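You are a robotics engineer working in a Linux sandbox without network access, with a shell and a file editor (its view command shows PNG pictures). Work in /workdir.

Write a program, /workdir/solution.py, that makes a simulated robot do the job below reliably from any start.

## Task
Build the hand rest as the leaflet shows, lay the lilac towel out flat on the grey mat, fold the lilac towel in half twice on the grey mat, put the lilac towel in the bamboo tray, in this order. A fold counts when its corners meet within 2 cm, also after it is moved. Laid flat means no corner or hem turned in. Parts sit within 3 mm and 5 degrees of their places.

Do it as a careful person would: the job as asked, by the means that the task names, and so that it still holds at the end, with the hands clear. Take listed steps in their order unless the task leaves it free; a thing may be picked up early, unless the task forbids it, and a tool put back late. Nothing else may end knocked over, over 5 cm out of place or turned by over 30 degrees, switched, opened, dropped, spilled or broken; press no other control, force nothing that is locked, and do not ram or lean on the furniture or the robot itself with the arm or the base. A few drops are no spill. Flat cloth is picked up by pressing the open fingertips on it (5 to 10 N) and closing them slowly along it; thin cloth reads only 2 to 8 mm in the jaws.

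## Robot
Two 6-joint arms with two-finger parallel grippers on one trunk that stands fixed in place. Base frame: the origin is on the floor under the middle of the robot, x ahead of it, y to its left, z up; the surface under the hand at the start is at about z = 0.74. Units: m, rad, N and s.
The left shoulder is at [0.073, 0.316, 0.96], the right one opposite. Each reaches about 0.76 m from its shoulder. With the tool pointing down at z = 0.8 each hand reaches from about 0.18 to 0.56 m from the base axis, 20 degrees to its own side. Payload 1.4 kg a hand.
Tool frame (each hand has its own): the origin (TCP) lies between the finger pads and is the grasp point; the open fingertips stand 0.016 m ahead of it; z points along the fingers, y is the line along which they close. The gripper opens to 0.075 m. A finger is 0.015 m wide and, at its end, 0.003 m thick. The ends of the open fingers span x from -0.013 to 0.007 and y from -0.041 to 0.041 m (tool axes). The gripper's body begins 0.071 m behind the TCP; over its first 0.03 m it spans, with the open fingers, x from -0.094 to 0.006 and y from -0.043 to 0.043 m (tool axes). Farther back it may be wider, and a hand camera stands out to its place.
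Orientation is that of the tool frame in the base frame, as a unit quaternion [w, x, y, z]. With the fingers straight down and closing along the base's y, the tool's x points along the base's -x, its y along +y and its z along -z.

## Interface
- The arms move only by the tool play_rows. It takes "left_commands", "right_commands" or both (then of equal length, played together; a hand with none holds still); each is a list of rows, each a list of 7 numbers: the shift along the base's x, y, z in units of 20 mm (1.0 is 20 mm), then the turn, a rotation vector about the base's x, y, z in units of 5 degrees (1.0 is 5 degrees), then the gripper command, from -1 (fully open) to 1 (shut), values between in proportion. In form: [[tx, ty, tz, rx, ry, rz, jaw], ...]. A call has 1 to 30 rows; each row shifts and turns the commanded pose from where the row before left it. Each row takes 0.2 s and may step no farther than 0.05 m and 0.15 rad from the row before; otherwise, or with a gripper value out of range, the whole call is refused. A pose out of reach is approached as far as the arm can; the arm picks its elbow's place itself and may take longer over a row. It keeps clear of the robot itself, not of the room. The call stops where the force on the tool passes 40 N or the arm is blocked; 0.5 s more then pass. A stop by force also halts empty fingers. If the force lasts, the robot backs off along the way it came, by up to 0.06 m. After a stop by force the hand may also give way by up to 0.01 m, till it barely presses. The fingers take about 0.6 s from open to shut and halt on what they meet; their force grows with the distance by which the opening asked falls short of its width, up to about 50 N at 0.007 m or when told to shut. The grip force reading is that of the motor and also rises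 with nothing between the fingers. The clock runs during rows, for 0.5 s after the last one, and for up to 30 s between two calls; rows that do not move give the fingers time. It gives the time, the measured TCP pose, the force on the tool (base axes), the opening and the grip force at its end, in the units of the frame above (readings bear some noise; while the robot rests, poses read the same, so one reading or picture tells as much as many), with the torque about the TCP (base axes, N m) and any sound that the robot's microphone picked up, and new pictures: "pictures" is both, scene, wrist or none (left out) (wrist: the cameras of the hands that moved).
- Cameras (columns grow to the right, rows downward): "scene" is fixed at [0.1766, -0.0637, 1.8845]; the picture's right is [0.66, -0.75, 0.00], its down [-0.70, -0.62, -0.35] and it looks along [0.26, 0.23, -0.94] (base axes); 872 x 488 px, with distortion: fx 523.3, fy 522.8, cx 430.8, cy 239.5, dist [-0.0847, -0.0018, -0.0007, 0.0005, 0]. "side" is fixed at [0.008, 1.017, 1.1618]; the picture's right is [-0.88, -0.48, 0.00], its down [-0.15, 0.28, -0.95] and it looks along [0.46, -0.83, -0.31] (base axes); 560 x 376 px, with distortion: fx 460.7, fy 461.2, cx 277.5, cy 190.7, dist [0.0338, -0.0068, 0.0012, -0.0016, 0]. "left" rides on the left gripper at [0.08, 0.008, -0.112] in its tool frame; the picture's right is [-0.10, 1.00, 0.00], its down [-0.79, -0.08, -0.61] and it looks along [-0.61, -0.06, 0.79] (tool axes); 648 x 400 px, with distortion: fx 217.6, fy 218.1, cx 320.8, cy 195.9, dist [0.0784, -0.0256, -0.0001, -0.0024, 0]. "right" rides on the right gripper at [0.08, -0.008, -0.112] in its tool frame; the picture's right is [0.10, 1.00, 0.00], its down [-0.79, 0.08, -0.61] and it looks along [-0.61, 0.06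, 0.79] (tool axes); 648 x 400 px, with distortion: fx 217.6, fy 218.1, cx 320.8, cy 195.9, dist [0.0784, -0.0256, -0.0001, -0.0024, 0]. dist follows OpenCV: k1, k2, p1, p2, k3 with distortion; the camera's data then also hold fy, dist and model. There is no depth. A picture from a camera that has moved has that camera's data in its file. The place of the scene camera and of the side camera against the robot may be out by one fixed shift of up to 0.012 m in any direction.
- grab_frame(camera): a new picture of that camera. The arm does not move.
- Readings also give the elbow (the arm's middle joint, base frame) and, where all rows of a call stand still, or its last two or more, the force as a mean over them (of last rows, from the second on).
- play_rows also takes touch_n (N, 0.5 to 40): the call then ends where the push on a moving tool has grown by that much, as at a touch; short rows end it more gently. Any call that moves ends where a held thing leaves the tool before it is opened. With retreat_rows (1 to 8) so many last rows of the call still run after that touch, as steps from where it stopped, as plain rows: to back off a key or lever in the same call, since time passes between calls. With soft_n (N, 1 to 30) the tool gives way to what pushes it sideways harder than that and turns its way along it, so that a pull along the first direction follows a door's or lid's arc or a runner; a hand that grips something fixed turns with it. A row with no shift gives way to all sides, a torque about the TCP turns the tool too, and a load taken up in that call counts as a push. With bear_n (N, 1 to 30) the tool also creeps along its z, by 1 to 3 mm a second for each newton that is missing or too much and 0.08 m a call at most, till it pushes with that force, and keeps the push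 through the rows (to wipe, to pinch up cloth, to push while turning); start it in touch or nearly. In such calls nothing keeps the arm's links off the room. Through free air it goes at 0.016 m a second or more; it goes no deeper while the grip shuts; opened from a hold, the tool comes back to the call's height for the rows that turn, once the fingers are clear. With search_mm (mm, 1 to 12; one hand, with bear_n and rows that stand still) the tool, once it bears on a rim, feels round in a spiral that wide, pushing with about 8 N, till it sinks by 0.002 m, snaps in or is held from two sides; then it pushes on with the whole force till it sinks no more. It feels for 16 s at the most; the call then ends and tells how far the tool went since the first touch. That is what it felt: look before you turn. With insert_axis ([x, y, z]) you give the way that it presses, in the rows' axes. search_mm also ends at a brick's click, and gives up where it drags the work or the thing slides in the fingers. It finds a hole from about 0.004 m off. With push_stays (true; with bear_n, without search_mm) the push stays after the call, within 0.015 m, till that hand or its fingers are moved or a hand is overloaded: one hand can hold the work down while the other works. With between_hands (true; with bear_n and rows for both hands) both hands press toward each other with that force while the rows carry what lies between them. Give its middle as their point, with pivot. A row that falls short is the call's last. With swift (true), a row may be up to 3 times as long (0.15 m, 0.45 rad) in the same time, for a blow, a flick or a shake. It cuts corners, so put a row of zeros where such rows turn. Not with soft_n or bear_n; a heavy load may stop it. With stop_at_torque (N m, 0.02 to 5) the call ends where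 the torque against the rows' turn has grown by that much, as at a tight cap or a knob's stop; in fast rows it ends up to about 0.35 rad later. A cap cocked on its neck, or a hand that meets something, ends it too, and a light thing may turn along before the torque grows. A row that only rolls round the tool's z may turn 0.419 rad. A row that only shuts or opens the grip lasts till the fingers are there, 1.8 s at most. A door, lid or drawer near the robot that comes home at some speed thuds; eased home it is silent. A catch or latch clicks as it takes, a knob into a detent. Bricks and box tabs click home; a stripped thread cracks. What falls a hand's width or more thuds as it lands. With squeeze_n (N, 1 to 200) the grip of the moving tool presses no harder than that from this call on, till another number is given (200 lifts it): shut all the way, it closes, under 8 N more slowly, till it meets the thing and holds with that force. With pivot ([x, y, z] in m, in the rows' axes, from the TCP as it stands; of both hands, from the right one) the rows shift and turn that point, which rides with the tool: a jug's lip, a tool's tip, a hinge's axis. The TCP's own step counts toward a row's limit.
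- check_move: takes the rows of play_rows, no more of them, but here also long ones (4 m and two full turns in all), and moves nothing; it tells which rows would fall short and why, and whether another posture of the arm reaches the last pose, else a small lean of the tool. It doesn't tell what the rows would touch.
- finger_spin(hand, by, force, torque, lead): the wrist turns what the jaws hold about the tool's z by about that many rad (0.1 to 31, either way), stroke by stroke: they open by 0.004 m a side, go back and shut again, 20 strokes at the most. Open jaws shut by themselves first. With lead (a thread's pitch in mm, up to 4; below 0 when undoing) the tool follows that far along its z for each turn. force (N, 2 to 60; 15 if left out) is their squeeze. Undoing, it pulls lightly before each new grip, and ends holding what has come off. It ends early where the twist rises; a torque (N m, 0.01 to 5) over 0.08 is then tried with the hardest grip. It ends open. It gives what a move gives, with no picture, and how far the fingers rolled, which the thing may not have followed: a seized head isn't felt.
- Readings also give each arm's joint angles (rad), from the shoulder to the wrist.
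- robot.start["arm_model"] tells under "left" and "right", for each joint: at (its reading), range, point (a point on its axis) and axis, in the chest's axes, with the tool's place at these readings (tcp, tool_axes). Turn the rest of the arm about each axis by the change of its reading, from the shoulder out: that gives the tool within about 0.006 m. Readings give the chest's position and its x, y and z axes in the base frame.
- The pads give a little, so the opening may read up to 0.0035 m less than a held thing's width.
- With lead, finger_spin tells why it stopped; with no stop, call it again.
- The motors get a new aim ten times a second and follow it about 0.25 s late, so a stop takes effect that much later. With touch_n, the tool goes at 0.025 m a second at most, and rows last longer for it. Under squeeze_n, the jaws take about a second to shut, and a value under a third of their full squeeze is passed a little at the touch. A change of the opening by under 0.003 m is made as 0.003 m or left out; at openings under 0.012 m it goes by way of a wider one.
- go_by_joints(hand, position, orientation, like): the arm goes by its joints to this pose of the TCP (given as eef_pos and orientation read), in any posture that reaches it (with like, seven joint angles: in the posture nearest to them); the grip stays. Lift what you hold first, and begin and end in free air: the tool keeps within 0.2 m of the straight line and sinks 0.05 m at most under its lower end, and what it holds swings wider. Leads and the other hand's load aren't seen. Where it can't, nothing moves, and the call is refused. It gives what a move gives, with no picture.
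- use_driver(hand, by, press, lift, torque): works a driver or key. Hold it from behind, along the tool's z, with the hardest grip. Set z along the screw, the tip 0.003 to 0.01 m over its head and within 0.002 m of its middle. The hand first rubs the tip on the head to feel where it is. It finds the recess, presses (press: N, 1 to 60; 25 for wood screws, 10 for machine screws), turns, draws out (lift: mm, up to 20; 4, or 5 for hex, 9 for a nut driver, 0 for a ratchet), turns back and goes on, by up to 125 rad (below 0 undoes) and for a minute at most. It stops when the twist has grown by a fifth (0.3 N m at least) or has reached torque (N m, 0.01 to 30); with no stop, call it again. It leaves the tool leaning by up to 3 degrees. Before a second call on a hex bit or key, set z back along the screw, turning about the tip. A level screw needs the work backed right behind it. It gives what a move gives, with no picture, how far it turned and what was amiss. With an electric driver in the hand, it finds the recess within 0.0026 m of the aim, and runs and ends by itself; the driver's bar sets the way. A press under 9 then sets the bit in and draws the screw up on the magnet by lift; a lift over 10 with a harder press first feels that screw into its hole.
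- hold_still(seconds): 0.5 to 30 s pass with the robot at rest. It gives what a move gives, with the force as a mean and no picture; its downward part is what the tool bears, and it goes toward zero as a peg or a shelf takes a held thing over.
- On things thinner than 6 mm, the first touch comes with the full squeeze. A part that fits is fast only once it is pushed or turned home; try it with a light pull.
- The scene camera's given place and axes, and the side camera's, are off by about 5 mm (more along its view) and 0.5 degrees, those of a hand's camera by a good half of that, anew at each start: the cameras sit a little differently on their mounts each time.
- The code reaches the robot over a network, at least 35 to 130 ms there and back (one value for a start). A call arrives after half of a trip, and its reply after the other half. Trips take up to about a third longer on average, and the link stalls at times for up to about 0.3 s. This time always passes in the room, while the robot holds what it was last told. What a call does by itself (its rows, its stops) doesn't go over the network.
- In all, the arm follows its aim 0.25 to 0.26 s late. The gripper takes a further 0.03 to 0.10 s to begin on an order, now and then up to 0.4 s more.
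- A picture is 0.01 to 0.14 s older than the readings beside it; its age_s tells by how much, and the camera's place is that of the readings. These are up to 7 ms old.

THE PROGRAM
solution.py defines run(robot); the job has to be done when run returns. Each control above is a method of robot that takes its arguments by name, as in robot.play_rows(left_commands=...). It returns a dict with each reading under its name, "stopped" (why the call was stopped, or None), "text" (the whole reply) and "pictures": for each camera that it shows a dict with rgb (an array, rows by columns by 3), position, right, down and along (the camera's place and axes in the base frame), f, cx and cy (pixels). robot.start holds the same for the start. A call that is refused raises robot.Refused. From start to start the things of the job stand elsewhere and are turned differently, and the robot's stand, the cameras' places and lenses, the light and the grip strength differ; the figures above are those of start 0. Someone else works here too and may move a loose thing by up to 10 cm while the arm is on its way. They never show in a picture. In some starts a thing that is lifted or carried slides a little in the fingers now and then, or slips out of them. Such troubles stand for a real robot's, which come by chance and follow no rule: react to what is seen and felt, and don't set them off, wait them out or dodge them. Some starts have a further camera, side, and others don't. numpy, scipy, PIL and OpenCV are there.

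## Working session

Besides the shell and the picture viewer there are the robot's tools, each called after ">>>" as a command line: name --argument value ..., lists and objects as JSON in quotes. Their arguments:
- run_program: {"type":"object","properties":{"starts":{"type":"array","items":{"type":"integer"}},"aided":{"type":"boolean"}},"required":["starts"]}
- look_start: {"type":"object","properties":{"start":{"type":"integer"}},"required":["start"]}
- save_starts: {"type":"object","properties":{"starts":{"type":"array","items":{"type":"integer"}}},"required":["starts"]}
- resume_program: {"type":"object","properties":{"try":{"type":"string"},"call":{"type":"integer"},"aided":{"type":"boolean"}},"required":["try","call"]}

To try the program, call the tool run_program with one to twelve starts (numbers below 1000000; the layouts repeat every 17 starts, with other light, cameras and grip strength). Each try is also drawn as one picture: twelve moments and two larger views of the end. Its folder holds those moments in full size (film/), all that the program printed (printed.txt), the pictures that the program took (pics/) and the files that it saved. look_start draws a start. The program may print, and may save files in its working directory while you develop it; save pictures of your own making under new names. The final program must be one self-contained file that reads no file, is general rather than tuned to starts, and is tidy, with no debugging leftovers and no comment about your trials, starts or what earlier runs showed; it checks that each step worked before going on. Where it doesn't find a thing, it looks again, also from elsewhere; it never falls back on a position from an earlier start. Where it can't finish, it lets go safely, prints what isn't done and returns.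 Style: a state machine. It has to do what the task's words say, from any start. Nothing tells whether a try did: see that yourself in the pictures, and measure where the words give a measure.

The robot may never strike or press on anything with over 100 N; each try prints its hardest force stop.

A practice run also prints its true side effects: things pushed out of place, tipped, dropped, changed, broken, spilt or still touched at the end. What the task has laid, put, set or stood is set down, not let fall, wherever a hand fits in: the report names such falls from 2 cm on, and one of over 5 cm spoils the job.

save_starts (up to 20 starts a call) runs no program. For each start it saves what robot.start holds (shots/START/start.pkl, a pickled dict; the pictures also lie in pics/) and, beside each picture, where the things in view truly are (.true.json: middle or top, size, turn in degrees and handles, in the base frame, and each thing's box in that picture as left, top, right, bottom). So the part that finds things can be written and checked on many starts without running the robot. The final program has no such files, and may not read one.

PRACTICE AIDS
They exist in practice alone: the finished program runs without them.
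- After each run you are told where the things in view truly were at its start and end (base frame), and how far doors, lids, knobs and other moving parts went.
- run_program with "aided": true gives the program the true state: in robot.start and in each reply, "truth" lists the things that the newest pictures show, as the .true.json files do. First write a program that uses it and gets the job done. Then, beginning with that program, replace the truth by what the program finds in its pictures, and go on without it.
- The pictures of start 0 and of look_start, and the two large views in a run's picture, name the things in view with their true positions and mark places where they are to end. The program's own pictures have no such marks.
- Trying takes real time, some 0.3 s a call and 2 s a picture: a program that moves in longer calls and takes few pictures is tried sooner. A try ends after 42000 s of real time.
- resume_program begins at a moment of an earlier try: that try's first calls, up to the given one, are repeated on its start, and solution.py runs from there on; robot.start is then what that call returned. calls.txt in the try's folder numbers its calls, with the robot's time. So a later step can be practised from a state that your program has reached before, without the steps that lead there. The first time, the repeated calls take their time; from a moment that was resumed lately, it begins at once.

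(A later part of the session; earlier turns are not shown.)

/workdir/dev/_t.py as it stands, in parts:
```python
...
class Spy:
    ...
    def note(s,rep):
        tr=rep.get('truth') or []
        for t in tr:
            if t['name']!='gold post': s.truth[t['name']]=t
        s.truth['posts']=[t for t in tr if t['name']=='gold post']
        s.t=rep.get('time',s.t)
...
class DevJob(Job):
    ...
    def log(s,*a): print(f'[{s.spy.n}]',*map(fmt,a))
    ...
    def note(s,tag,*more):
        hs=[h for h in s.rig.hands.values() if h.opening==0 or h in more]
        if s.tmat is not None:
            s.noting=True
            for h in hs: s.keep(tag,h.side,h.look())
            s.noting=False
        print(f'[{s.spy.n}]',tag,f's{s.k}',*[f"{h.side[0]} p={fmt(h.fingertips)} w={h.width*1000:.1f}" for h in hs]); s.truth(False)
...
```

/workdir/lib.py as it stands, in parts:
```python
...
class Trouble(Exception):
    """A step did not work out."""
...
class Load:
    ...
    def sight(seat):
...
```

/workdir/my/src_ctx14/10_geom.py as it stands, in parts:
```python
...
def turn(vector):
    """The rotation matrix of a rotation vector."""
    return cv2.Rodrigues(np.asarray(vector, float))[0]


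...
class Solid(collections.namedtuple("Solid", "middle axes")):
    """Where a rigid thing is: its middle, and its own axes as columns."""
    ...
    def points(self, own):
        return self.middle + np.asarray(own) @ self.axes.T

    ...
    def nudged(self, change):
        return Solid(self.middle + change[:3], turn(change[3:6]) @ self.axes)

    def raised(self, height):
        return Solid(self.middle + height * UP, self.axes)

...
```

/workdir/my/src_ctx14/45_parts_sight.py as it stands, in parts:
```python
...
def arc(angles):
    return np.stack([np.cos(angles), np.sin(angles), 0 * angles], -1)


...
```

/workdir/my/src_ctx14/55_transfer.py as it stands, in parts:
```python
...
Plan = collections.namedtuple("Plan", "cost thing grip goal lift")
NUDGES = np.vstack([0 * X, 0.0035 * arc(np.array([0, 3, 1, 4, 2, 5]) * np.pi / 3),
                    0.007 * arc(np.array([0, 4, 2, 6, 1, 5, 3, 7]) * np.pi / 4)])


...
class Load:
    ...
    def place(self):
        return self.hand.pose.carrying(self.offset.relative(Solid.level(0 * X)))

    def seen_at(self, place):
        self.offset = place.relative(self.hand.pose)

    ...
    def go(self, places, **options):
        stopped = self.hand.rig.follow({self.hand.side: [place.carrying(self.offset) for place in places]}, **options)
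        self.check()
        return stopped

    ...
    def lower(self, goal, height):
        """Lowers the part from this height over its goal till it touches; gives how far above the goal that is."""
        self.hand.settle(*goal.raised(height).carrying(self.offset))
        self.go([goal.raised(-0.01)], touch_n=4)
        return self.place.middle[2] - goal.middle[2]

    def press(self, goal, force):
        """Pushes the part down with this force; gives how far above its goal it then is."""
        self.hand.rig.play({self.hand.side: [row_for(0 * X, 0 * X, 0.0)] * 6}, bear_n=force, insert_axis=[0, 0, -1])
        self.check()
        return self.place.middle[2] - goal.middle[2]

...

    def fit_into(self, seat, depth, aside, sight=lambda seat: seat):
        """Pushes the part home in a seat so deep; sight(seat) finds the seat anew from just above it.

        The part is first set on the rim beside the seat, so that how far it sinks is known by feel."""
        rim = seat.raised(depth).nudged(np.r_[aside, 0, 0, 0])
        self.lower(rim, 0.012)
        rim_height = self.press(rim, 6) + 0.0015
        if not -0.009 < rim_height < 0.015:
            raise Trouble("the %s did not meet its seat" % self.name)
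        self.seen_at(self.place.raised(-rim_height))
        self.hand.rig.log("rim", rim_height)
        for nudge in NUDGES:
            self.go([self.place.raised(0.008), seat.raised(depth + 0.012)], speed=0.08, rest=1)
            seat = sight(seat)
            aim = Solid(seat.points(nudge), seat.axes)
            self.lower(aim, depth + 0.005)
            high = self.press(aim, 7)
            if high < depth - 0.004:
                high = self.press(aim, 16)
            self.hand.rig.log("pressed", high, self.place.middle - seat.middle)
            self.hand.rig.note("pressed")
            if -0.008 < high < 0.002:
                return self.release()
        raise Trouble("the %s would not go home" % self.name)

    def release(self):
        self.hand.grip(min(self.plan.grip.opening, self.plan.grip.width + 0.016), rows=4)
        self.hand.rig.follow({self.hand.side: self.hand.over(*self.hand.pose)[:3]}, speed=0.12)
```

```bash
cd /workdir && cat build.sh b.sh dev/j.py dev/x.py
```

```text
#!/bin/bash
cd /workdir
python3 - "$@" <<'PY'
import sys,glob,re
parts=[open(f).read().strip('\n') for f in sorted(glob.glob('src/*.py'))]
text='\n\n\n'.join(parts)+'\n'
open('lib.py','w').write(text+'def LOG(*a): pass\n')
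if sys.argv[1:]:
    text=text.replace('state = state()','state = self.step(state)')+'\n\n'+open(sys.argv[1]).read()
else:
    text=re.sub(r'(?m)^ *(LOG|(\w+\.)*rig\.(note|log))\(.*\)\n','',text)
open('solution.py','w').write(text)
PY
python3 -m py_compile solution.py && wc -l solution.py
#!/bin/bash
cd /workdir; cat dev/j.py dev/x.py > dev/_t.py; ./build.sh dev/_t.py
import os, pickle, time, glob, copy, traceback, builtins
np.set_printoptions(precision=3, suppress=True, linewidth=200)
def print(*a,**k):
    with open('log.txt','a') as f: builtins.print(*a,file=f,**k)
START=int(os.getcwd().split('start')[-1].split('_')[0]) if 'start' in os.getcwd() else -1
class Spy:
    def __init__(s,robot): s.r=robot; s.start=robot.start; s.Refused=robot.Refused; s.n=0; s.truth={}; s.t=0; s.note(robot.start); s.last=None
    def note(s,rep):
        tr=rep.get('truth') or []
        for t in tr:
            if t['name']!='gold post': s.truth[t['name']]=t
        s.truth['posts']=[t for t in tr if t['name']=='gold post']
        s.t=rep.get('time',s.t)
    def __getattr__(s,k):
        def f(**kw):
            rep=getattr(s.r,k)(**kw); s.n+=1; s.note(rep)
            open('texts.txt','a').write(f"--- {s.n} {k} { {a:(len(b) if a.endswith('commands') else b) for a,b in kw.items()} }\n{rep.get('text','')[:1500]}\n")
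            if 'out of reach' in rep.get('text',''): print('   !!',s.n,[l[:170] for l in rep['text'].split('\n') if 'out of reach' in l])
            if rep.get('stopped') and 'touch_n' not in kw: print('   !stop',s.n,rep['stopped'][:150])
            return rep
        return f
def fmt(x):
    if isinstance(x,Plan): return f'plan(from {fmt(x.thing)} to {fmt(x.goal)} lift {x.lift} cost {x.grip.cost:.2f} w {x.grip.width})'
    if isinstance(x,Solid): return f"<{' '.join('%.1f'%v for v in x.middle*1000)} | {' '.join('%.1f'%v for v in np.degrees(turn_between(np.eye(3),x.axes)))}>"
    if isinstance(x,np.ndarray): return '('+' '.join('%.0f'%v for v in x.ravel()*1000)+')'
    return f'{x:.3g}' if isinstance(x,float) else str(x)
class DevJob(Job):
    STOP=None; noting=False; KEEP=('first_fold','second_fold','put_away','check_tray','straighten_fold','check_folds')
    def __init__(s,robot):
        s.spy=Spy(robot); Job.__init__(s,s.spy); rig=s.rig; s.k=0; s.t0=time.time(); s.tmat=None
        rig.note=s.note; rig.log=s.log; globals()['LOG']=s.log; s.first=None; s.tag='x'
        scene=rig.scene
        def sc():
            v=scene(); s.keep(s.tag,'scene',v); return v
        rig.scene=sc
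        for h in rig.hands.values():
            def lk(h=h,look=h.look):
                v=look()
                if s.tag in s.KEEP and not s.noting: s.keep(s.tag,h.side,v)
                return v
            h.look=lk
        if 'grey mat' in s.spy.truth: s.tmat=np.r_[s.spy.truth['grey mat']['top'],0]
        t=robot.start['time']
        if t>1:
            fs=glob.glob(f'/workdir/my/state/{START}_*.pkl'); q=np.r_[robot.start['left_joint angles'],robot.start['right_joint angles']]
            f=min(fs,key=lambda f:abs(float(f.split('_')[-1][:-4])-t)); S=pickle.load(open(f,'rb')); print('resumed',f,t)
            s.first=S.pop('state'); s.spy.n=S.pop('n'); rig.scene_change,rig.greys,c=S.pop('rig'); s.__dict__.update(S); s.uncalibrated=[]
            s.tray=s.tray and Solid(*s.tray)
            if s.flat: d=s.flat; s.flat=Outline.__new__(Outline); s.flat.__dict__.update(d)
            if s.bench:
                b=s.bench; s.bench=B=Bench.__new__(Bench); B.foot=b['foot'] and Solid(*b['foot']); B.cushion=b['cushion'] and Solid(*b['cushion']); B.filled=b['filled']; B.posts=[]; B.close_looks=[]
            for a in SIDES: rig.hands[a].errors,rig.hands[a].mount,rig.hands[a].opening=c[a]
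    def log(s,*a): print(f'[{s.spy.n}]',*map(fmt,a))
    def mine(s,p): return placed(np.array(p)-s.tmat[:3],s.mat)
    def keep(s,tag,c,v):
        s.k+=1; n=f's{s.k:03d}_{tag}_{c}'; cv2.imwrite(n+'.png',v.image[:,:,::-1].astype(np.uint8))
        pickle.dump((v.image.astype(np.uint8),v.position,v.axes,v.lens,np.packbits(v.hidden),s.spy.truth.get('lilac towel'),s.mat,s.tmat,v.grey,dict(s.spy.truth)),open(n+'.pkl','wb'))
    def note(s,tag,*more):
        hs=[h for h in s.rig.hands.values() if h.opening==0 or h in more]
        if s.tmat is not None:
            s.noting=True
            for h in hs: s.keep(tag,h.side,h.look())
            s.noting=False
        print(f'[{s.spy.n}]',tag,f's{s.k}',*[f"{h.side[0]} p={fmt(h.fingertips)} w={h.width*1000:.1f}" for h in hs]); s.truth(False)
    def truth(s,parts=True):
        T=s.spy.truth
        if s.tmat is None or s.mat is None: return
        if s.done and 'lilac towel' in T:
            t=T['lilac towel']; c=s.mine(t['own_corners'])
            print('     T open',t['lies_open'],*map(fmt,c),'gaps',[int(1000*norm((a-b)[:2])) for i,a in enumerate(c[:3]) for b in c[i+1:]] if s.folds or s.tag=='first_fold' else '')
        else:
            m=lambda t:fmt(s.mine(t['centre']))
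            print('     T',*[f"{n[-7:]}{m(T[n])}y{T[n]['yaw']:.0f}t{T[n]['tilt']}" for n in ('hand rest foot','wrist cushion') if n in T],*[f"{m(t)}t{t['tilt']}" for t in T['posts']])
    def step(s,state):
        if s.first: state=getattr(s,s.first); s.first=None
        s.tag=name=state.__name__
        if name.startswith('survey'):
            b=s.bench and dict(foot=s.bench.foot and tuple(s.bench.foot),cushion=s.bench.cushion and tuple(s.bench.cushion),filled=s.bench.filled)
            rig=s.rig; S=dict(state=name,n=s.spy.n,rig=(rig.scene_change,rig.greys,{a:(h.errors,h.mount,h.opening) for a,h in rig.hands.items()}),bench=b,
                   **{k:getattr(s,k) for k in 'mat tmat folds done cushion_pressed overhang'.split()},flat=s.flat and s.flat.__dict__,tray=s.tray and tuple(s.tray))
            pickle.dump(S,open(f'/workdir/my/state/{START}_{s.spy.t:.1f}.pkl','wb'))
        print(f'== {name} call {s.spy.n} t={s.spy.t} real={time.time()-s.t0:.0f}')
        try: nxt=state()
        except (Trouble,s.spy.Refused):
            s.note('trouble'); raise
        except Exception:
            print('CRASH',traceback.format_exc()); return None
        if name.startswith('survey'): print(f'   s{s.k}',f'area {s.towel.area/TOWEL**2:.2f}' if s.towel else (s.bench.filled,[int(stands(p)) for p in s.bench.posts])); s.truth()
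        if nxt is None: print('END',s.tries['first_fold'])
        if nxt and s.STOP and s.STOP(nxt.__name__): return None
        return nxt
def run(robot):
    DevJob(robot).run()
def variant():
    n=0
    while True:
        try: os.mkdir(f'/workdir/my/var/{n}'); return n
        except FileExistsError: n+=1
def show(s,tag,look=True):
    if look: s.note(tag,s.hand)
    c=s.mine(s.spy.truth['lilac towel']['own_corners'])
    if not hasattr(s,'order'): s.order=np.argsort(c[:,2])
    c=c[s.order]
    print('   >>',tag,fmt(c[0]),*[fmt(x-c[0]) for x in c[1:]],'G%.0f'%(1000*max(norm((a-b)[:2]) for a in c for b in c)),'tips',fmt(s.hand.fingertips),'w%.1f'%(1000*s.hand.width),s.rig.reply[s.hand.side+'_force'])
def begin(robot):
    t=robot.start['time']; robot.start['time']=0; s=DevJob(robot); rig=s.rig; f=f'/workdir/my/cal_s{START}.pkl'; s.hand=rig.right
    if os.path.exists(f):
        s.mat,rig.scene_change,rig.greys,c=pickle.load(open(f,'rb'))
        for a in SIDES: rig.hands[a].errors,rig.hands[a].mount=c[a]
    else:
        s.find_the_mat(); s.calibrate_arms()
        pickle.dump((s.mat,rig.scene_change,rig.greys,{a:(h.errors,h.mount) for a,h in rig.hands.items()}),open(f,'wb'))
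    s.uncalibrated=[]; s.bench=B=Bench.__new__(Bench); B.foot=B.cushion=None; B.filled=[]; B.posts=[]; B.close_looks=[]
    s.done=4; s.folds=2; s.overhang=[0.008,0.005]; s.survey_towel()
    s.tmat=np.r_[s.spy.truth['grey mat']['top'],0]
    return s
def run(robot):
    s=begin(robot); hand=s.hand; show(s,'start',False)
    nr,fr,fl,nl=s.towel.frame(); print(fmt(s.towel.frame()))
    hand.opening=OPEN
    for p,yaw in (((nr+nl)/2,0.0),(nr,0.0),(nl,0.0)):
        try:
            hand.travel(*hand.route([at_height(p-0.01*bearing(yaw),MAT_Z+0.045)],[tool_axes(yaw,0.2)])[0]); show(s,'look')
        except Trouble as e: print(e)
    s.rig.park(); s.hand=hand=s.rig.left
    hand.travel(*hand.route([at_height((nl+fl)/2+0.03*Y,MAT_Z+0.035)],[tool_axes(-1.5,0.5)])[0]); show(s,'look')
```

```bash
cd /workdir && cat dev/s_po.py; python3 dev/s_po.py 2>&1 | tail -30; cat dev/s_h.py; ls runs | tail -30
```

```text
import glob,re,numpy as np
H=[]
for f in sorted(glob.glob('/workdir/runs/0[4-9]*/log.txt')):
    if f[14:17]<'047': continue
    t=open(f).read()
    for m in re.finditer(r'== fit_post call (\d+)(.*?\n== (?:survey_parts).*?\n     T[^\n]*)',t,re.S):
        b=m[2]; rim=re.findall(r'rim (\S+)',b); pr=re.findall(r'pressed (\S+) \((.*?)\)',b); g=re.search(r' to <(\S+) (\S+) .*cost (\S+)',b)
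        if not pr or not rim: continue
        P=np.array(re.findall(r' \((\d+) (-?\d+) (\d+)\)t(\d+)',b.split('\n')[-1]),float)
        if not len(P): continue
        p=P[np.argmin(np.hypot(P[:,0]-float(g[1]),P[:,1]-float(g[2])))]; tilt=min(p[3],180-p[3]); h=[1000*float(p[0]) for p in pr]; H.append(h[-1])
        if len(h)>1 or tilt>2 or not -4.5<h[-1]<-1.5: print(f[14:-8].replace('start',''),m[1],g[1],g[2],'c',g[3],'rim%.1f'%(1000*float(rim[0])),*['%.1f'%x for x in h],'|',p[2],tilt)
print(len(H),np.percentile(H,[1,5,50,95,99]))
048_1 96 418.7 560.3 c 0.00 rim-4.5 8.7 8.2 -3.8 | 780.0 0.0
048_16 64 367.2 715.6 c 0.00 rim1.7 -4.6 | 780.0 0.0
052_7 121 388.5 314.6 c 0.00 rim0.3 8.0 8.3 8.3 8.2 8.0 7.8 8.2 8.0 | 782.0 17.0
074_18 78 469.0 578.9 c 0.10 rim0.3 -4.9 | 780.0 0.0
074_32 112 504.9 456.5 c 0.00 rim3.2 -1.2 | 780.0 0.0
079_35 95 427.3 557.1 c 0.00 rim-4.8 9.3 8.7 -3.1 | 780.0 0.0
093_136 66 429.1 627.6 c 0.30 rim3.1 -24.0 -26.6 | 751.0 90.0
301 [-4.48 -4.22 -3.43 -2.8  -2.41]
from vis import *
import re
# fold 1 T-B; fold 2: T-left, T-right, B-right against B-left: held, after, in the tray
def parse(l): return np.array([[int(x) for x in m.split()] for m in re.findall(r'\(([-\d ]+)\)',l)])
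def cycles(runs):
    R=[]
    for d in sorted(sum((glob.glob(f'/workdir/runs/{a}_start*') for a in runs),[]),key=lambda d:(d.split('/')[-1][:3],int(d.split('start')[1]))):
        L=open(d+'/log.txt').read().split('\n'); r=None; last=None; act=None
        for i,l in enumerate(L):
            if l.startswith('== '):
                st=l.split()[1]
                if st=='first_fold':
                    c=last; m=c.mean(0); order=[int(np.argmax((c-m)[:,:2]@v)) for v in ([-1,1],[1,1],[1,-1],[-1,-1])]
                    r=dict(d=d,name=d.split('/')[-1].replace('start','')[1:],flat=c[order],call=int(l.split()[3]),v={},bad=''); R.append(r)
                if st in('first_fold','second_fold','put_away'): act=st[0]
                elif st not in('survey_towel','recover') and not st.startswith('check'): act=None
            if not act: 
                if l.startswith('     T open'): last=parse(l)
                continue
            if re.match(r'\[\d+\] gap ',l): r[act+'est']=1000*float(l.split()[2])
            if l.startswith('     variant'): r['v']=eval(l[13:])
            if l and l[0] not in ' [=': r['bad']+=act+':'+l.split(': ')[-1][:30]+';'
            if l.startswith('     T open'):
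                last=parse(l); h=L[i-1].split(); tag=h[1]
                if tag=='area': tag=''; r[act+'pic']=int(h[0][1:])
                elif 'w=' in h[-1]: r[act+tag+'w']=float(h[-1][2:]); r[act+tag+'p']=parse(L[i-1]); r[act+'hand']=h[3]; r[act+tag+'pic']=int(h[2][1:])
                r[act+tag]=last[order]; r[act+tag+'open']=float(l.split()[2])
    return R
G=lambda c:max(norm((a-b)[:2]) for a in c for b in c)
if __name__=='__main__':
    f=lambda v:'%3d%4d'%tuple(v[:2]); S=lambda c,ks=(1,2,3):','.join(f(c[k]-c[0]) for k in ks)
    for r in sorted(cycles(sys.argv[1:]),key=lambda r:os.environ.get('K') and str([r['v'].get(k) for k in os.environ['K'].split(',')]) or ''):
        o=f"{r['name']:6s}"+' '.join(str(len(v) if isinstance(v,tuple) else v) for v in r['v'].values())
        if 'f' in r: c=r['f']; o+=f" L{f(c[1]-c[0])} R{f(c[2]-c[3])}"
        if 's' in r and 'sfolded' in r: o+=f" |{r['shand']} {r['spinchedw']} {S(r['s'])} G{G(r['s']):2.0f}/{r.get('sest',0):2.0f}"
        if 'p' in r and 'pdown' in r: o+=f" |{r['ppinchedw']} {S(r['p'])} G{G(r['p']):2.0f}/{r.get('pest',0):2.0f}"
        print(o,r['bad'])
090_start122
091_start122
092_start136
092_start137
092_start138
092_start139
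092_start140
092_start141
092_start142
092_start144
092_start146
092_start148
092_start151
092_start152
093_start136
093_start151
093_start153
094_start160
094_start161
094_start162
094_start163
094_start164
094_start165
094_start166
094_start167
094_start168
094_start169
094_start170
094_start171
095_start166
```

```bash
cd /workdir && cat src/45_parts_sight.py | sed -n 150,284p; nproc; free -g
```

```text
def stands(post):
    return abs(post.axes[2, 2]) > 0.9


def post_guesses(view, chart, gold, level=TABLE_Z):
    """The likeliest standing post and the likeliest lying post on this level, from the gold in the picture."""
    slices = [chart.drawn(view, level + z, gold)[0] for z in np.linspace(0.005, POST_LENGTH - 0.003, 7)]
    column = blur(np.mean(slices, 0), 0.006 / chart.cell)
    _, middle, yaw = chart.best_rectangle(chart.drawn(view, level + POST[0] / 2, gold)[0], POST[:0:-1], 0.009,
                                          np.arange(0, np.pi, np.pi / 18))
    return standing_post(chart.points.reshape(-1, 2)[column.argmax()], level), lying_post(middle, yaw, level)


def post_near(view, guess, others):
    """The post at about this place as a hand's camera sees it, standing or lying; None if there is none."""
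    gold = colours(view)["gold"] * ~view.hidden
    for other in others:
        gold *= ~post_pixels(view, other)
    level = guess.middle[2] - POST[2 if stands(guess) else 0] / 2
    fits = [fit_post(view, post) for post in post_guesses(view, Chart.around(guess.middle, 0.06, 0.002), gold, level)]
    post, share = max(fits, key=lambda fit: fit[1] + gold[post_pixels(view, fit[0])].sum() / (gold.sum() + 1))
    inside = post_pixels(view, post) & ~view.hidden
    return post if share > 0.5 and inside.any() and gold[inside].mean() > 0.5 else None


class Bench:
    """The table and the hand rest's parts as the scene camera shows them.

    Once the foot has all of its posts, the cushion may be up on them and hide them: the rest is then topped."""

    def __init__(self, view, mat, before=None):
        self.view, self.mat, self.colours = view, mat, colours(view)
        self.close_looks = before.close_looks if before else []
        self.chart = Chart(mat[:2] + [-0.3, -0.25], mat[:2] + [0.245, 0.75], 0.003)
        self.find_table()
        seat = seated_cushion(before.foot).middle if before and all(before.filled) else None
        self.cushion = None if seat is None else self.find_cushion(seat[2])
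        self.topped = self.cushion is not None and norm(self.cushion.middle - seat) < 0.025
        if self.topped:
            self.foot, self.filled, self.posts = before.foot, before.filled, []
        else:
            self.cushion, self.foot = self.find_cushion(TABLE_Z + CUSHION[2] / 2), self.find_foot()
            self.filled = [self.foot is not None and self.is_filled(hole) for hole in HOLES]
            self.posts = self.find_posts()

    def drawn(self, colour, z):
        return self.chart.drawn(self.view, z, self.colours[colour])[0]

    def find_table(self):
        local = (self.chart.points - self.mat[:2]) @ turn(self.mat[3] * UP)[:2, :2]
        self.off_mat = np.linalg.norm(np.maximum(np.abs(local) - np.array(MAT_SIZE) / 2, 0), axis=2)
        self.bare = (self.drawn("wood", TABLE_Z) > 0.5) | (self.off_mat < 0.008)
        self.bare = grown(grown(self.bare, 1), -1) & self.chart.drawn(self.view, TABLE_Z)[1]
        self.table = grown(self.chart.under(self.chart.points[largest(grown(self.bare, -4))]), 4)
        self.table &= np.outer(*[ndimage.binary_fill_holes(self.bare.mean(axis) > 0.5) for axis in (1, 0)])

    def find_cushion(self, z):
        pink = self.drawn("pink", z + (CUSHION[2] - PAD[2]) / 2)
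        score, middle, yaw = self.chart.best_rectangle(pink, PAD, 0.02, np.arange(0, np.pi, 0.06))
        if score < 0.45:
            return None
        return fit_cushion(self.view, Solid.level(at_height(middle, z), yaw), ON_TABLE, (4, 2))[0]

    def find_foot(self):
        z = TABLE_Z + FOOT[2]
        white = np.where(self.table & (self.off_mat > 0.015), self.drawn("pale", z), self.drawn("white", z))
        solid = np.maximum(white, ndimage.binary_fill_holes(white > 0.5))
        score, middle, yaw = self.chart.best_rectangle(solid, FOOT, 0.02, np.arange(0, np.pi, 0.06))
        if score < 0.55:
            return None
        return fit_foot(self.view, Solid.level(at_height(middle, TABLE_Z + FOOT[2] / 2), yaw), ON_TABLE, (4, 2))[0]

    def is_filled(self, hole):
        post = seated_post(self.foot, hole)
        shaft = self.view.pixels(post.points(np.linspace(-0.015, 0.03, 8)[:, None] * UP))
        floor = self.view.pixels(self.foot.points(hole))
        return bool(sample(self.colours["white"], shaft).mean() < 0.3
                    and sample(self.colours["gold"], shaft).mean() > 0.25
                    and sample(self.colours["black"], floor[None])[0] < 0.9)

    def find_posts(self):
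        """The posts that are not in the foot: each in turn is put where it covers most gold that the others leave."""
        off_tray = self.chart.points[..., 1] > self.mat[1] - MAT_SIZE[1] / 2 + 0.03
        edge = cv2.convexHull(self.chart.points[self.table & off_tray].astype(np.float32))[:, 0]
        counts = grown(silhouette(self.view, [at_height(point, TABLE_Z) for point in edge]), -2)
        for solid, size in [(self.cushion, CUSHION)] * bool(self.cushion) + [(post, POST) for post in self.seated()]:
            counts &= ~grown(box_pixels(self.view, solid, size), 2)
        gold = cv2.morphologyEx(self.colours["gold"], cv2.MORPH_CLOSE, disc(3))

        def gain_beside(posts):
            covered = np.any([grown(post_pixels(self.view, post), 1) for post in posts if post], axis=0)
            return np.minimum(gold, 0.2 + (counts & ~covered)) - 0.25

        def fitted(*rounds):
            posts = [None] * (len(HOLES) - sum(self.filled))
            for may_lie, k in itertools.product(rounds, range(len(posts))):
                posts[k] = self.likeliest_post(gain_beside(posts[:k] + posts[k + 1:]), may_lie)
            return [post for post in posts if post]

        def cost(posts):
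            return np.maximum(gain_beside(posts), 0).sum() + 10 * sum(not stands(post) for post in posts)

        return [self.resting(post) for post in min(fitted(False, True, True), fitted(True, True), key=cost)]

    def likeliest_post(self, gain, may_lie):
        """In doubt a post is as a hand's camera has shown it, and else it stands."""
        guesses = [*post_guesses(self.view, self.chart, gain), *self.close_looks]
        masks = [post_pixels(self.view, post) for post in guesses]
        scores = [trust * (gain[mask].sum() + np.maximum(gain, 0)[grown(mask, 1) & ~mask].sum())
                  for mask, trust in zip(masks, [1.0, 0.85 * may_lie] + [1.4] * len(self.close_looks))]
        return guesses[np.argmax(scores)] if max(scores) > 0 else None

    def resting(self, post):
        """A post that seems to be inside the foot is on top of it, nearer to the camera."""
        if self.foot is None or np.any(np.abs(self.foot.own(post.middle)[:2]) > FOOT[:2] / 2 + 0.005):
            return post
        ray = self.view.position - post.middle
        return Solid(post.middle + ray * FOOT[2] / ray[2], post.axes)

    def seated(self):
        return [seated_post(self.foot, hole) for hole, filled in zip(HOLES, self.filled) if filled]

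    def obstacles(self, *without):
        """The parts as boxes, but for these."""
        boxes = [(self.foot, FOOT), (self.cushion, CUSHION)] + [(post, POST) for post in self.posts + self.seated()]
        return [(solid, size) for solid, size in boxes if solid and not any(solid is other for other in without)]

    def room(self, *gone):
        """How far each cell is from the table's edge and from everything on it but these boxes."""
        free = self.bare.copy()
        for solid, size in gone:
            free |= self.chart.drawn(self.view, TABLE_Z, grown(box_pixels(self.view, solid, size), 3))[0] > 0.5
        for solid, size in self.obstacles(*[solid for solid, _ in gone]):
            free &= ~self.chart.under(solid.points(BOX_CORNERS * size))
        return self.chart.cell * ndimage.distance_transform_edt(np.pad(self.table & free, 1))[1:-1, 1:-1]
2
               total        used        free      shared  buff/cache   available
Mem:               3           0           3           0           0           3
Swap:              0           0           0
```

```bash
cd /workdir && cat dev/s_cu2.py; python3 dev/s_cu2.py | tail -30
```

```text
import glob,re
for f in sorted(glob.glob('/workdir/runs/0[4-9]*/log.txt')):
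    t=open(f).read()
    for m in re.finditer(r'== fit_cushion(.*?)(?=\n== (?:survey_towel|fit_cushion|move_cushion|fit_post|stand_post)|\Z)',t,re.S):
        b=m[1]; rim=re.findall(r'rim (\S+)',b); pr=re.findall(r'pressed (\S+) \((.*?)\)',b)
        T=re.findall(r'foot\((\d+) (\d+) \d+\)y(\S+?)t\d+ cushion\((\d+) (\d+) (\d+)\)y\S+?t(\d+)',b)
        if T and pr:
            e=T[-1]; print(f[14:-8].replace('start',''),'rim%.1f'%(1000*float(rim[0])),*['%.1f'%(1000*float(p[0])) for p in pr],'|',int(e[3])-int(e[0]),int(e[4])-int(e[1]),e[5],end=' ;; ')
047_1 rim-1.1 -3.3 | 1 1 821 ;; 047_11 rim2.1 -2.9 | 2 1 821 ;; 047_12 rim1.3 -2.7 | 0 -1 821 ;; 047_14 rim-3.3 -2.4 | 0 -1 821 ;; 047_15 rim5.2 9.7 9.5 9.5 9.8 9.0 8.7 10.5 9.5 9.7 9.5 9.8 9.7 8.5 9.6 9.8 | 27 -297 761 ;; 047_15 rim3.7 9.5 9.6 9.4 9.2 9.4 9.2 9.6 9.4 9.5 9.3 9.4 9.2 8.4 9.7 9.7 | 27 -297 761 ;; 047_15 rim2.9 7.8 9.5 7.2 8.7 8.3 8.1 9.6 9.2 9.2 8.8 8.9 9.1 8.6 9.0 9.1 | 28 -298 761 ;; 047_15 rim4.5 8.2 9.2 9.3 9.3 7.9 8.7 9.2 9.6 9.2 8.9 9.2 8.8 8.9 9.1 9.0 | 30 -298 761 ;; 047_15 rim6.2 9.4 9.7 -2.5 | 0 2 821 ;; 047_2 rim2.5 -2.9 | 1 1 821 ;; 047_3 rim2.0 -3.0 | 0 0 821 ;; 047_4 rim-2.9 -3.1 | 1 0 821 ;; 047_5 rim-1.5 -2.9 | 1 1 821 ;; 047_6 rim-0.1 8.6 9.3 -2.7 | 0 -1 821 ;; 047_8 rim-0.7 -2.6 | 0 0 821 ;; 047_9 rim-0.9 -2.9 | 1 0 821 ;; 048_0 rim-0.5 -3.0 | 0 -1 821 ;; 048_1 rim3.4 -3.3 | 1 1 821 ;; 048_13 rim5.5 -3.8 | -1 -2 821 ;; 048_15 rim2.0 9.6 9.6 -2.9 | 1 1 821 ;; 048_16 rim0.9 -3.5 | 2 1 821 ;; 048_2 rim-0.6 -2.8 | 2 1 821 ;; 048_3 rim0.2 -3.0 | 0 0 821 ;; 048_4 rim-2.4 -3.0 | -1 0 821 ;; 048_6 rim1.0 -2.4 | 3 1 821 ;; 048_7 rim2.6 -0.0 | -1 1 821 ;; 048_9 rim1.6 -2.2 | 1 1 821 ;; 052_0 rim-0.0 -2.7 | 0 0 821 ;; 052_10 rim8.9 -2.7 | 0 1 821 ;; 052_11 rim-1.3 -2.8 | 1 0 821 ;; 052_12 rim-0.4 -3.1 |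 1 -1 821 ;; 052_15 rim2.8 9.2 9.3 -3.3 | 0 1 821 ;; 052_16 rim0.2 -3.2 | 3 1 821 ;; 052_2 rim3.4 9.1 9.4 -2.8 | 2 -1 821 ;; 052_3 rim0.5 -3.3 | 0 0 821 ;; 052_4 rim1.4 -2.3 | 0 1 821 ;; 052_5 rim0.1 -2.5 | 0 0 821 ;; 052_7 rim-0.3 2.5 2.3 2.0 1.7 | 2 1 827 ;; 052_9 rim-1.7 -2.6 | 1 1 821 ;; 074_18 rim-0.1 -3.1 | 0 1 821 ;; 074_19 rim-1.0 9.4 9.3 -2.7 | 1 0 821 ;; 074_20 rim6.2 -2.8 | 0 0 821 ;; 074_22 rim0.8 -2.3 | 0 0 821 ;; 074_23 rim0.7 -2.3 | 2 1 821 ;; 074_25 rim-0.3 -1.9 | 2 0 821 ;; 074_27 rim3.0 -3.5 | 0 1 821 ;; 074_28 rim-2.5 -2.9 | 2 1 821 ;; 074_30 rim0.3 -2.7 | -1 0 821 ;; 074_31 rim-0.7 -3.3 | 0 -1 821 ;; 074_32 rim1.9 -2.9 | 0 -1 821 ;; 079_34 rim2.3 -2.8 | 0 0 821 ;; 079_35 rim-1.9 -2.8 | 1 1 821 ;; 079_36 rim3.8 -2.6 | 0 0 821 ;; 079_37 rim2.5 -2.9 | 0 0 821 ;; 079_38 rim-4.3 -2.9 | 0 1 821 ;; 079_39 rim-1.6 -2.9 | 0 0 821 ;; 079_40 rim-1.1 -2.6 | 2 1 821 ;; 079_41 rim-1.9 -3.0 | -1 0 821 ;; 079_42 rim0.5 -3.1 | 1 0 821 ;; 079_43 rim-1.9 -2.4 | 0 0 821 ;; 079_44 rim0.2 -3.2 | 0 0 821 ;; 079_45 rim-2.6 -2.6 | 2 1 821 ;; 080_46 rim-2.2 -3.2 | -1 -1 821 ;; 080_47 rim5.7 8.9 8.1 -3.9 | 0 -1 821 ;; 080_48 rim-1.1 -2.5 | 0 0 821 ;; 080_49 rim3.5 -3.1 | -1 -1 821 ;; 080_50 rim0.2 -3.9 | 3 0 821 ;; 080_51 rim0.0 -3.2 | 1 0 821 ;; 080_52 rim-0.0 -3.4 | 1 2 821 ;; 080_53 rim2.3 9.2 9.4 -2.9 | 1 1 821 ;; 080_54 rim0.3 -3.1 | 1 0 821 ;; 080_55 rim-1.2 -2.9 | -1 0 821 ;; 080_56 rim1.6 -3.3 | 0 1 821 ;; 080_57 rim0.8 -2.8 | 1 0 821 ;; 081_59 rim-0.3 -2.6 | 0 0 821 ;; 081_60 rim0.0 -2.4 | -1 -1 821 ;; 081_61 rim-0.7 -3.5 | 1 0 821 ;; 081_64 rim-0.5 -3.0 | 0 0 821 ;; 081_66 rim3.9 -2.7 | -1 0 821 ;; 081_67 rim-1.4 -3.2 | 2 0 821 ;; 081_68 rim-4.0 -2.5 | 1 0 821 ;; 081_69 rim-1.1 -3.0 | 0 1 821 ;; 081_70 rim-1.0 -2.4 | 3 1 821 ;; 081_72 rim-1.8 -2.9 | -2 0 821 ;; 081_73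 rim-3.0 -2.6 | 1 0 821 ;; 082_71 rim-0.1 -2.6 | 1 0 821 ;; 082_77 rim-1.9 -2.2 | 1 1 821 ;; 082_78 rim1.4 -3.3 | 0 0 821 ;; 082_83 rim1.5 -3.1 | 0 0 821 ;; 082_84 rim4.8 8.8 9.0 -3.5 | 2 0 821 ;; 082_85 rim1.6 -7.8 | 0 -1 821 ;; 082_86 rim1.4 -0.5 | 1 1 821 ;; 082_87 rim-0.1 9.7 9.7 -2.1 | 1 0 821 ;; 082_89 rim-5.0 -2.8 | 1 1 821 ;; 082_90 rim10.4 -2.8 | 1 0 821 ;; 082_91 rim-0.6 -2.3 | 2 2 821 ;; 084_92 rim-0.1 -3.0 | 0 -1 821 ;; 085_71 rim2.1 -3.0 | -1 0 821 ;; 086_71 rim3.3 -2.4 | 0 1 821 ;; 093_136 rim2.1 -3.1 | 1 1 821 ;; 093_151 rim5.3 -2.5 | 0 -1 821 ;; 093_153 rim0.3 -2.8 | 1 0 821 ;; 
```

```bash
cd /workdir/dev && python3 s_h.py 081 082 083 084 085 086 088 089 092 | cut -c1-170
```

```text
Traceback (most recent call last):
  File "/workdir/dev/s_h.py", line 32, in <module>
    for r in sorted(cycles(sys.argv[1:]),key=lambda r:os.environ.get('K') and str([r['v'].get(k) for k in os.environ['K'].split(',')]) or ''):
                    ~~~~~~^^^^^^^^^^^^^^
  File "/workdir/dev/s_h.py", line 8, in cycles
    L=open(d+'/log.txt').read().split('\n'); r=None; last=None; act=None
      ~~~~^^^^^^^^^^^^^^
FileNotFoundError: [Errno 2] No such file or directory: '/workdir/runs/088_start100/log.txt'
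```

```bash
cd /workdir && cp -r src my/src_ctx15 && python3 - <<'EOF'
import re
p='src/55_transfer.py'; t=open(p).read()
t=t.replace('''NUDGES = np.vstack([0 * X, 0.0035 * arc(np.array([0, 3, 1, 4, 2, 5]) * np.pi / 3),
                    0.007 * arc(np.array([0, 4, 2, 6, 1, 5, 3, 7]) * np.pi / 4)])
''','''# Where round its seat a part is tried, in turn.
NUDGES = np.vstack([np.outer([-0.001, -0.0035, 0.0], X), 0.0035 * arc(np.array([0, 2, 4, 1, 5]) * np.pi / 3),
                    0.0065 * arc(np.array([3, 0, 2, 4, 1, 5]) * np.pi / 3)])
''')
old=t[t.index('    def fit_into('):t.index('    def release(')]
new='''    def feel(self, rim):
        """Sets the part on this place, so that how high it sits in the fingers is known by feel."""
        self.lower(rim, 0.014)
        height = self.press(rim, 6) + 0.0015
        if not -0.009 < height < 0.016:
            raise Trouble("the %s did not meet its seat" % self.name)
        self.seen_at(self.place.raised(-height))
        self.hand.rig.log("rim", height)

    def fit_into(self, seat, depth, aside, sight=lambda seat: seat):
        """Pushes the part home in a seat so deep, measured from the rim aside of it.

        sight(seat) finds the seat anew from just above it."""
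        for nudge in NUDGES:
            self.feel(seat.raised(depth).nudged(np.r_[aside, 0, 0, 0]))
            self.go([self.place.raised(0.008), seat.raised(depth + 0.012)], speed=0.08, rest=1)
            seat = sight(seat)
            aim = Solid(seat.points(nudge), seat.axes)
            self.lower(aim, depth + 0.005)
            high = self.press(aim, 7)
            if high < depth - 0.004:
                high = self.press(aim, 16)
            self.hand.rig.log("pressed", high, self.place.middle - seat.middle)
            self.hand.rig.note("pressed")
            if -0.008 < high < 0.0:
                return self.release()
            self.go([self.place.raised(depth + 0.012 - np.clip(high, 0.0, 0.008))], speed=0.08)
        raise Trouble("the %s would not go home" % self.name)

'''
t=t.replace(old,new); open(p,'w').write(t)
EOF
sed -n 1,150p src/45_parts_sight.py; cat src/10_geom.py | sed -n 1,110p
```

```text
# ---------------------------------------------------------------------------------------------
# Seeing the parts of the hand rest
# ---------------------------------------------------------------------------------------------

def mat_colour(views, mat):
    """The colour that the grey mat has for one camera."""
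    grid = placed(np.dstack(np.meshgrid(*[np.linspace(-0.16, 0.16, 21)] * 2, 0.0)).reshape(-1, 3), mat)
    pixels = [view.pixels(grid) for view in views]
    return np.median(np.vstack([sample(view.image, p[view.shows(p)]) for view, p in zip(views, pixels)]), 0)


def tints(view, sigma=1.0):
    """Log red over green, log blue over green and log brightness, all against the mat's colour."""
    logs = np.log(blur(view.image, sigma) / view.grey + 0.03)
    return np.dstack([logs[..., 0] - logs[..., 1], logs[..., 2] - logs[..., 1], logs.mean(2)])


def ramp(values, low, high):
    return np.clip((values - low) / (high - low), 0.0, 1.0).astype(np.float32)


def colours(view):
    """How white, pale, black, gold, pink and wooden each pixel is, from 0 to 1."""
    red, blue, bright = np.moveaxis(tints(view, 0.8), 2, 0)
    colourless = ramp(blue - red, -0.42, -0.25) * ramp(red, 0.25, 0.15)
    return {"white": colourless * ramp(bright, 0.1, 0.35),
            "pale": colourless * ramp(bright, -0.3, -0.05),
            "black": ramp(bright, -0.2, -1.0),
            "gold": ramp(-blue - red, 0.27, 0.45) * ramp(-blue, 0.5, 0.7),
            "pink": ramp(red + blue, 0.05, 0.35) * ramp(red - blue, 0.15, 0.3),
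            "wood": ramp(np.abs(red - 0.19), 0.14, 0.09) * ramp(np.abs(blue + 0.37), 0.21, 0.15)}


def box_outline(view, solid, size, rounding):
    """The outline of a rounded box seen from above: upper edges, but lower ones under the sides that show."""
    points, outward = rectangle(size[:2] - 3 * rounding * np.ones(2), 0.004)
    camera, along = solid.own(view.position), np.cross(UP, outward)
    points = points + 0.5 * rounding * outward
    shows = ((camera - points) * outward).sum(1) > rounding
    points[:, 2] = np.where(shows, -1, 1) * (size[2] / 2 - rounding)
    across = unit(np.cross(along, camera - points))
    return solid.points(points + rounding * across), across @ solid.axes.T, along @ solid.axes.T


def arc(angles):
    return np.stack([np.cos(angles), np.sin(angles), 0 * angles], -1)


def rim_outline(view, foot, hole):
    """The side of a hole's rim that is toward the camera."""
    outward = arc(heading(foot.own(view.position) - hole) + np.linspace(-1.2, 1.2, 16))
    return foot.points(hole + HOLE_RADIUS * outward), outward @ foot.axes.T, np.cross(UP, outward) @ foot.axes.T


def post_outline(view, post):
    """The outline of a post, which is long along its own z: two sides and two round ends."""
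    camera = post.own(view.position)
    toward, side = heading(camera), np.arccos(min(1.0, POST_RADIUS / norm(camera[:2])))
    outward = arc(np.repeat([toward - side, toward + side], 14))
    points = [POST_RADIUS * outward + np.tile(np.linspace(-0.45, 0.45, 14), 2)[:, None] * POST_LENGTH * UP]
    parts = [(outward, np.tile(UP, (28, 1)))]
    for end in (-1, 1):
        cap_shows = end * camera[2] > POST_LENGTH / 2
        outward = arc(toward + np.pi * cap_shows + np.linspace(-1.2, 1.2, 14))
        points.append((POST_RADIUS - POST_BEVEL) * outward + end * (POST_LENGTH / 2 - POST_BEVEL) * UP)
        parts.append((outward + end * UP, np.cross(UP, outward)))
    return (post.points(np.vstack(points)), *(np.vstack(part) @ post.axes.T for part in zip(*parts)))


# How far a part may be from a guess at its place: shift (m) and turn (rad).
ON_TABLE = np.array([0.006, 0.006, 0.0003, 0.002, 0.002, 0.05])
ROUGHLY = np.array([0.006, 0.006, 0.003, 0.005, 0.005, 0.05])
IN_HAND = np.array([0.004, 0.004, 0.0001, 0.004, 0.004, 0.03])


def fit_solid(outlines, guess, spread, reaches, least_rise):
    change, share = fit_outlines(lambda x: outlines(guess.nudged(x)), np.zeros(6), spread, reaches, least_rise)
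    return guess.nudged(change), share


def fit_about(fit, view, guess):
    """The best of the fits that begin at the guess and at places round it."""
    ray = unit(guess.middle - view.position)
    shifts = np.vstack([0 * X, 0.007 * arc(np.arange(6) * np.pi / 3),
                        0.005 * UP, -0.005 * UP, 0.008 * ray, -0.008 * ray])
    return max((fit(view, Solid(guess.middle + shift, guess.axes), ROUGHLY, (6, 3, 2)) for shift in shifts),
               key=lambda found: found[1])


def fit_foot(view, guess, spread, reaches):
    blue = blur(view.image[..., 2], 0.8) / view.grey[2]

    def outlines(foot):
        top = Solid(foot.points(FOOT[2] / 2 * UP), foot.axes)
        return ([(view, -blue, *box_outline(view, foot, FOOT, 0.0006)),
                 (view, -blue, *box_outline(view, top, FOOT * [1, 1, 0], 0.0002))]
                + [(view, blue, *rim_outline(view, foot, hole)) for hole in HOLES])

    return fit_solid(outlines, guess, spread, reaches, 0.025)


def fit_post(view, guess, spread=ON_TABLE, reaches=(9, 4, 2), on_wood=True):
    signal = (blur(view.image, 0.8) / view.grey) @ np.float32([-0.3 if on_wood else -0.95, 0.0, 1.0])
    return fit_solid(lambda post: [(view, signal, *post_outline(view, post))], guess, spread, reaches, 0.025)


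def fit_cushion(view, guess, spread, reaches):
    tint = tints(view, 0.9)
    signal = -tint[..., 0] - tint[..., 1]

    def outlines(cushion):
        pad = Solid(cushion.points((CUSHION[2] - PAD[2]) / 2 * UP), cushion.axes)
        return [(view, signal, *box_outline(view, pad, PAD, PAD_ROUNDING))]

    return fit_solid(outlines, guess, spread, reaches, 0.03)


def silhouette(view, points):
    """The pixels that a convex thing with these outer points covers."""
    mask = np.zeros(view.hidden.shape, np.uint8)
    hull = cv2.convexHull(np.clip(16 * view.pixels(points), -3e4, 3e4).round().astype(np.int32))
    return cv2.fillConvexPoly(mask, hull, 1, cv2.LINE_8, 4) > 0


def post_pixels(view, post):
    ring = POST_RADIUS * arc(np.linspace(0, 2 * np.pi, 16, endpoint=False))
    return silhouette(view, post.points(np.vstack([ring + end * POST_LENGTH / 2 * UP for end in (-1, 1)])))


def box_pixels(view, solid, size):
    return silhouette(view, solid.points(BOX_CORNERS * size))


def seated_post(foot, hole):
    return Solid(foot.points(hole + (POST_LENGTH / 2 - HOLE_DEPTH) * UP), foot.axes)


def seated_cushion(foot):
    return Solid(foot.points((REST_HEIGHT - FOOT[2] / 2 - CUSHION[2] / 2) * UP), foot.axes)


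def standing_post(place, level=TABLE_Z):
    return Solid.level(at_height(place, level + POST_LENGTH / 2))


def lying_post(place, yaw, level=TABLE_Z):
    return Solid(at_height(place, level + POST[0] / 2), turn(yaw * UP) @ turn(np.pi / 2 * Y))


def stands(post):
# ---------------------------------------------------------------------------------------------
# Geometry and kinematics
# ---------------------------------------------------------------------------------------------

def norm(v):
    return float(np.linalg.norm(v))


def unit(v):
    v = np.asarray(v, float)
    return v / np.maximum(np.linalg.norm(v, axis=-1, keepdims=True), 1e-12)


def wrap(angle, period=2 * np.pi):
    return (angle + period / 2) % period - period / 2


def heading(v):
    return float(np.arctan2(v[1], v[0]))


def bearing(angle):
    return np.array([np.cos(angle), np.sin(angle), 0.0])


def at_height(point, z):
    return np.array([point[0], point[1], z])


def crossing(start, direction, other_start, other_direction):
    """Where two level lines meet."""
    along = np.cross(other_start - start, other_direction)[2] / np.cross(direction, other_direction)[2]
    return start + along * direction


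def turn(vector):
    """The rotation matrix of a rotation vector."""
    return cv2.Rodrigues(np.asarray(vector, float))[0]


def turn_between(start, end):
    """The rotation vector, in base axes, that takes one orientation to another."""
    return Rotation.from_matrix(end @ start.T).as_rotvec()


class Solid(collections.namedtuple("Solid", "middle axes")):
    """Where a rigid thing is: its middle, and its own axes as columns."""

    @classmethod
    def level(cls, middle, yaw=0.0):
        return cls(np.asarray(middle, float), turn(yaw * UP))

    @property
    def yaw(self):
        return heading(self.axes[:, 0])

    def points(self, own):
        return self.middle + np.asarray(own) @ self.axes.T

    def own(self, points):
        return (np.asarray(points) - self.middle) @ self.axes

    def carrying(self, other):
        """The place of something that is given in this thing's own frame."""
        return Solid(self.points(other.middle), self.axes @ other.axes)

    def relative(self, other):
        """The place of something in this thing's own frame."""
        return Solid(self.own(other.middle), self.axes.T @ other.axes)

    def nudged(self, change):
        return Solid(self.middle + change[:3], turn(change[3:6]) @ self.axes)

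    def raised(self, height):
        return Solid(self.middle + height * UP, self.axes)

    def spun(self, angle, axis=UP):
        """Turned about one of its own axes."""
        return Solid(self.middle, self.axes @ turn(angle * axis))

    def toward(self, other, share):
        return self.nudged(share * np.r_[other.middle - self.middle, turn_between(self.axes, other.axes)])


def tool_axes(yaw, tilt=0.0, toward=None):
    """Fingers down with the camera looking along yaw, then leant by tilt in the heading toward."""
    toward = yaw if toward is None else toward
    return turn(-tilt * bearing(toward + np.pi / 2)) @ turn(yaw * UP) @ turn(np.pi * Y)


def tool_yaw(axes):
    return wrap(heading(axes[:, 1]) - np.pi / 2)


def arm_frames(side, q):
    """A point on each joint's axis, the axes, and the tool's orientation."""
    base = turn(q[0] * UP)
    shoulder = SHOULDER[side] + SHOULDER_OFFSET * base[:, 0]
    elbow = shoulder + UPPER_ARM * base @ turn(q[1] * Y)[:, 2]
    pitch = elbow + FOREARM * base @ turn((q[1] + q[2] - FOREARM_BEND) * Y)[:, 2]
    hand = base @ turn((q[1] + q[2] + q[3]) * Y)
    wrist = pitch + WRIST * hand[:, 2]
    axes = hand @ turn(q[4] * X) @ turn(q[5] * UP)
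    points = np.array([SHOULDER[side], shoulder, elbow, pitch, wrist, wrist])
    return points, np.array([UP, base[:, 1], base[:, 1], base[:, 1], hand[:, 0], axes[:, 2]]), axes


def forward(side, q):
    points, _, axes = arm_frames(side, q)
    return points[5] + axes @ WRIST_TO_TCP, axes
```

```bash
cd /workdir/dev && python3 s_h.py 081 082 084 085 086 092 | cut -c1-170
```

```text
Traceback (most recent call last):
  File "/workdir/dev/s_h.py", line 32, in <module>
    for r in sorted(cycles(sys.argv[1:]),key=lambda r:os.environ.get('K') and str([r['v'].get(k) for k in os.environ['K'].split(',')]) or ''):
                    ~~~~~~^^^^^^^^^^^^^^
  File "/workdir/dev/s_h.py", line 8, in cycles
    L=open(d+'/log.txt').read().split('\n'); r=None; last=None; act=None
      ~~~~^^^^^^^^^^^^^^
FileNotFoundError: [Errno 2] No such file or directory: '/workdir/runs/092_start136/log.txt'
```

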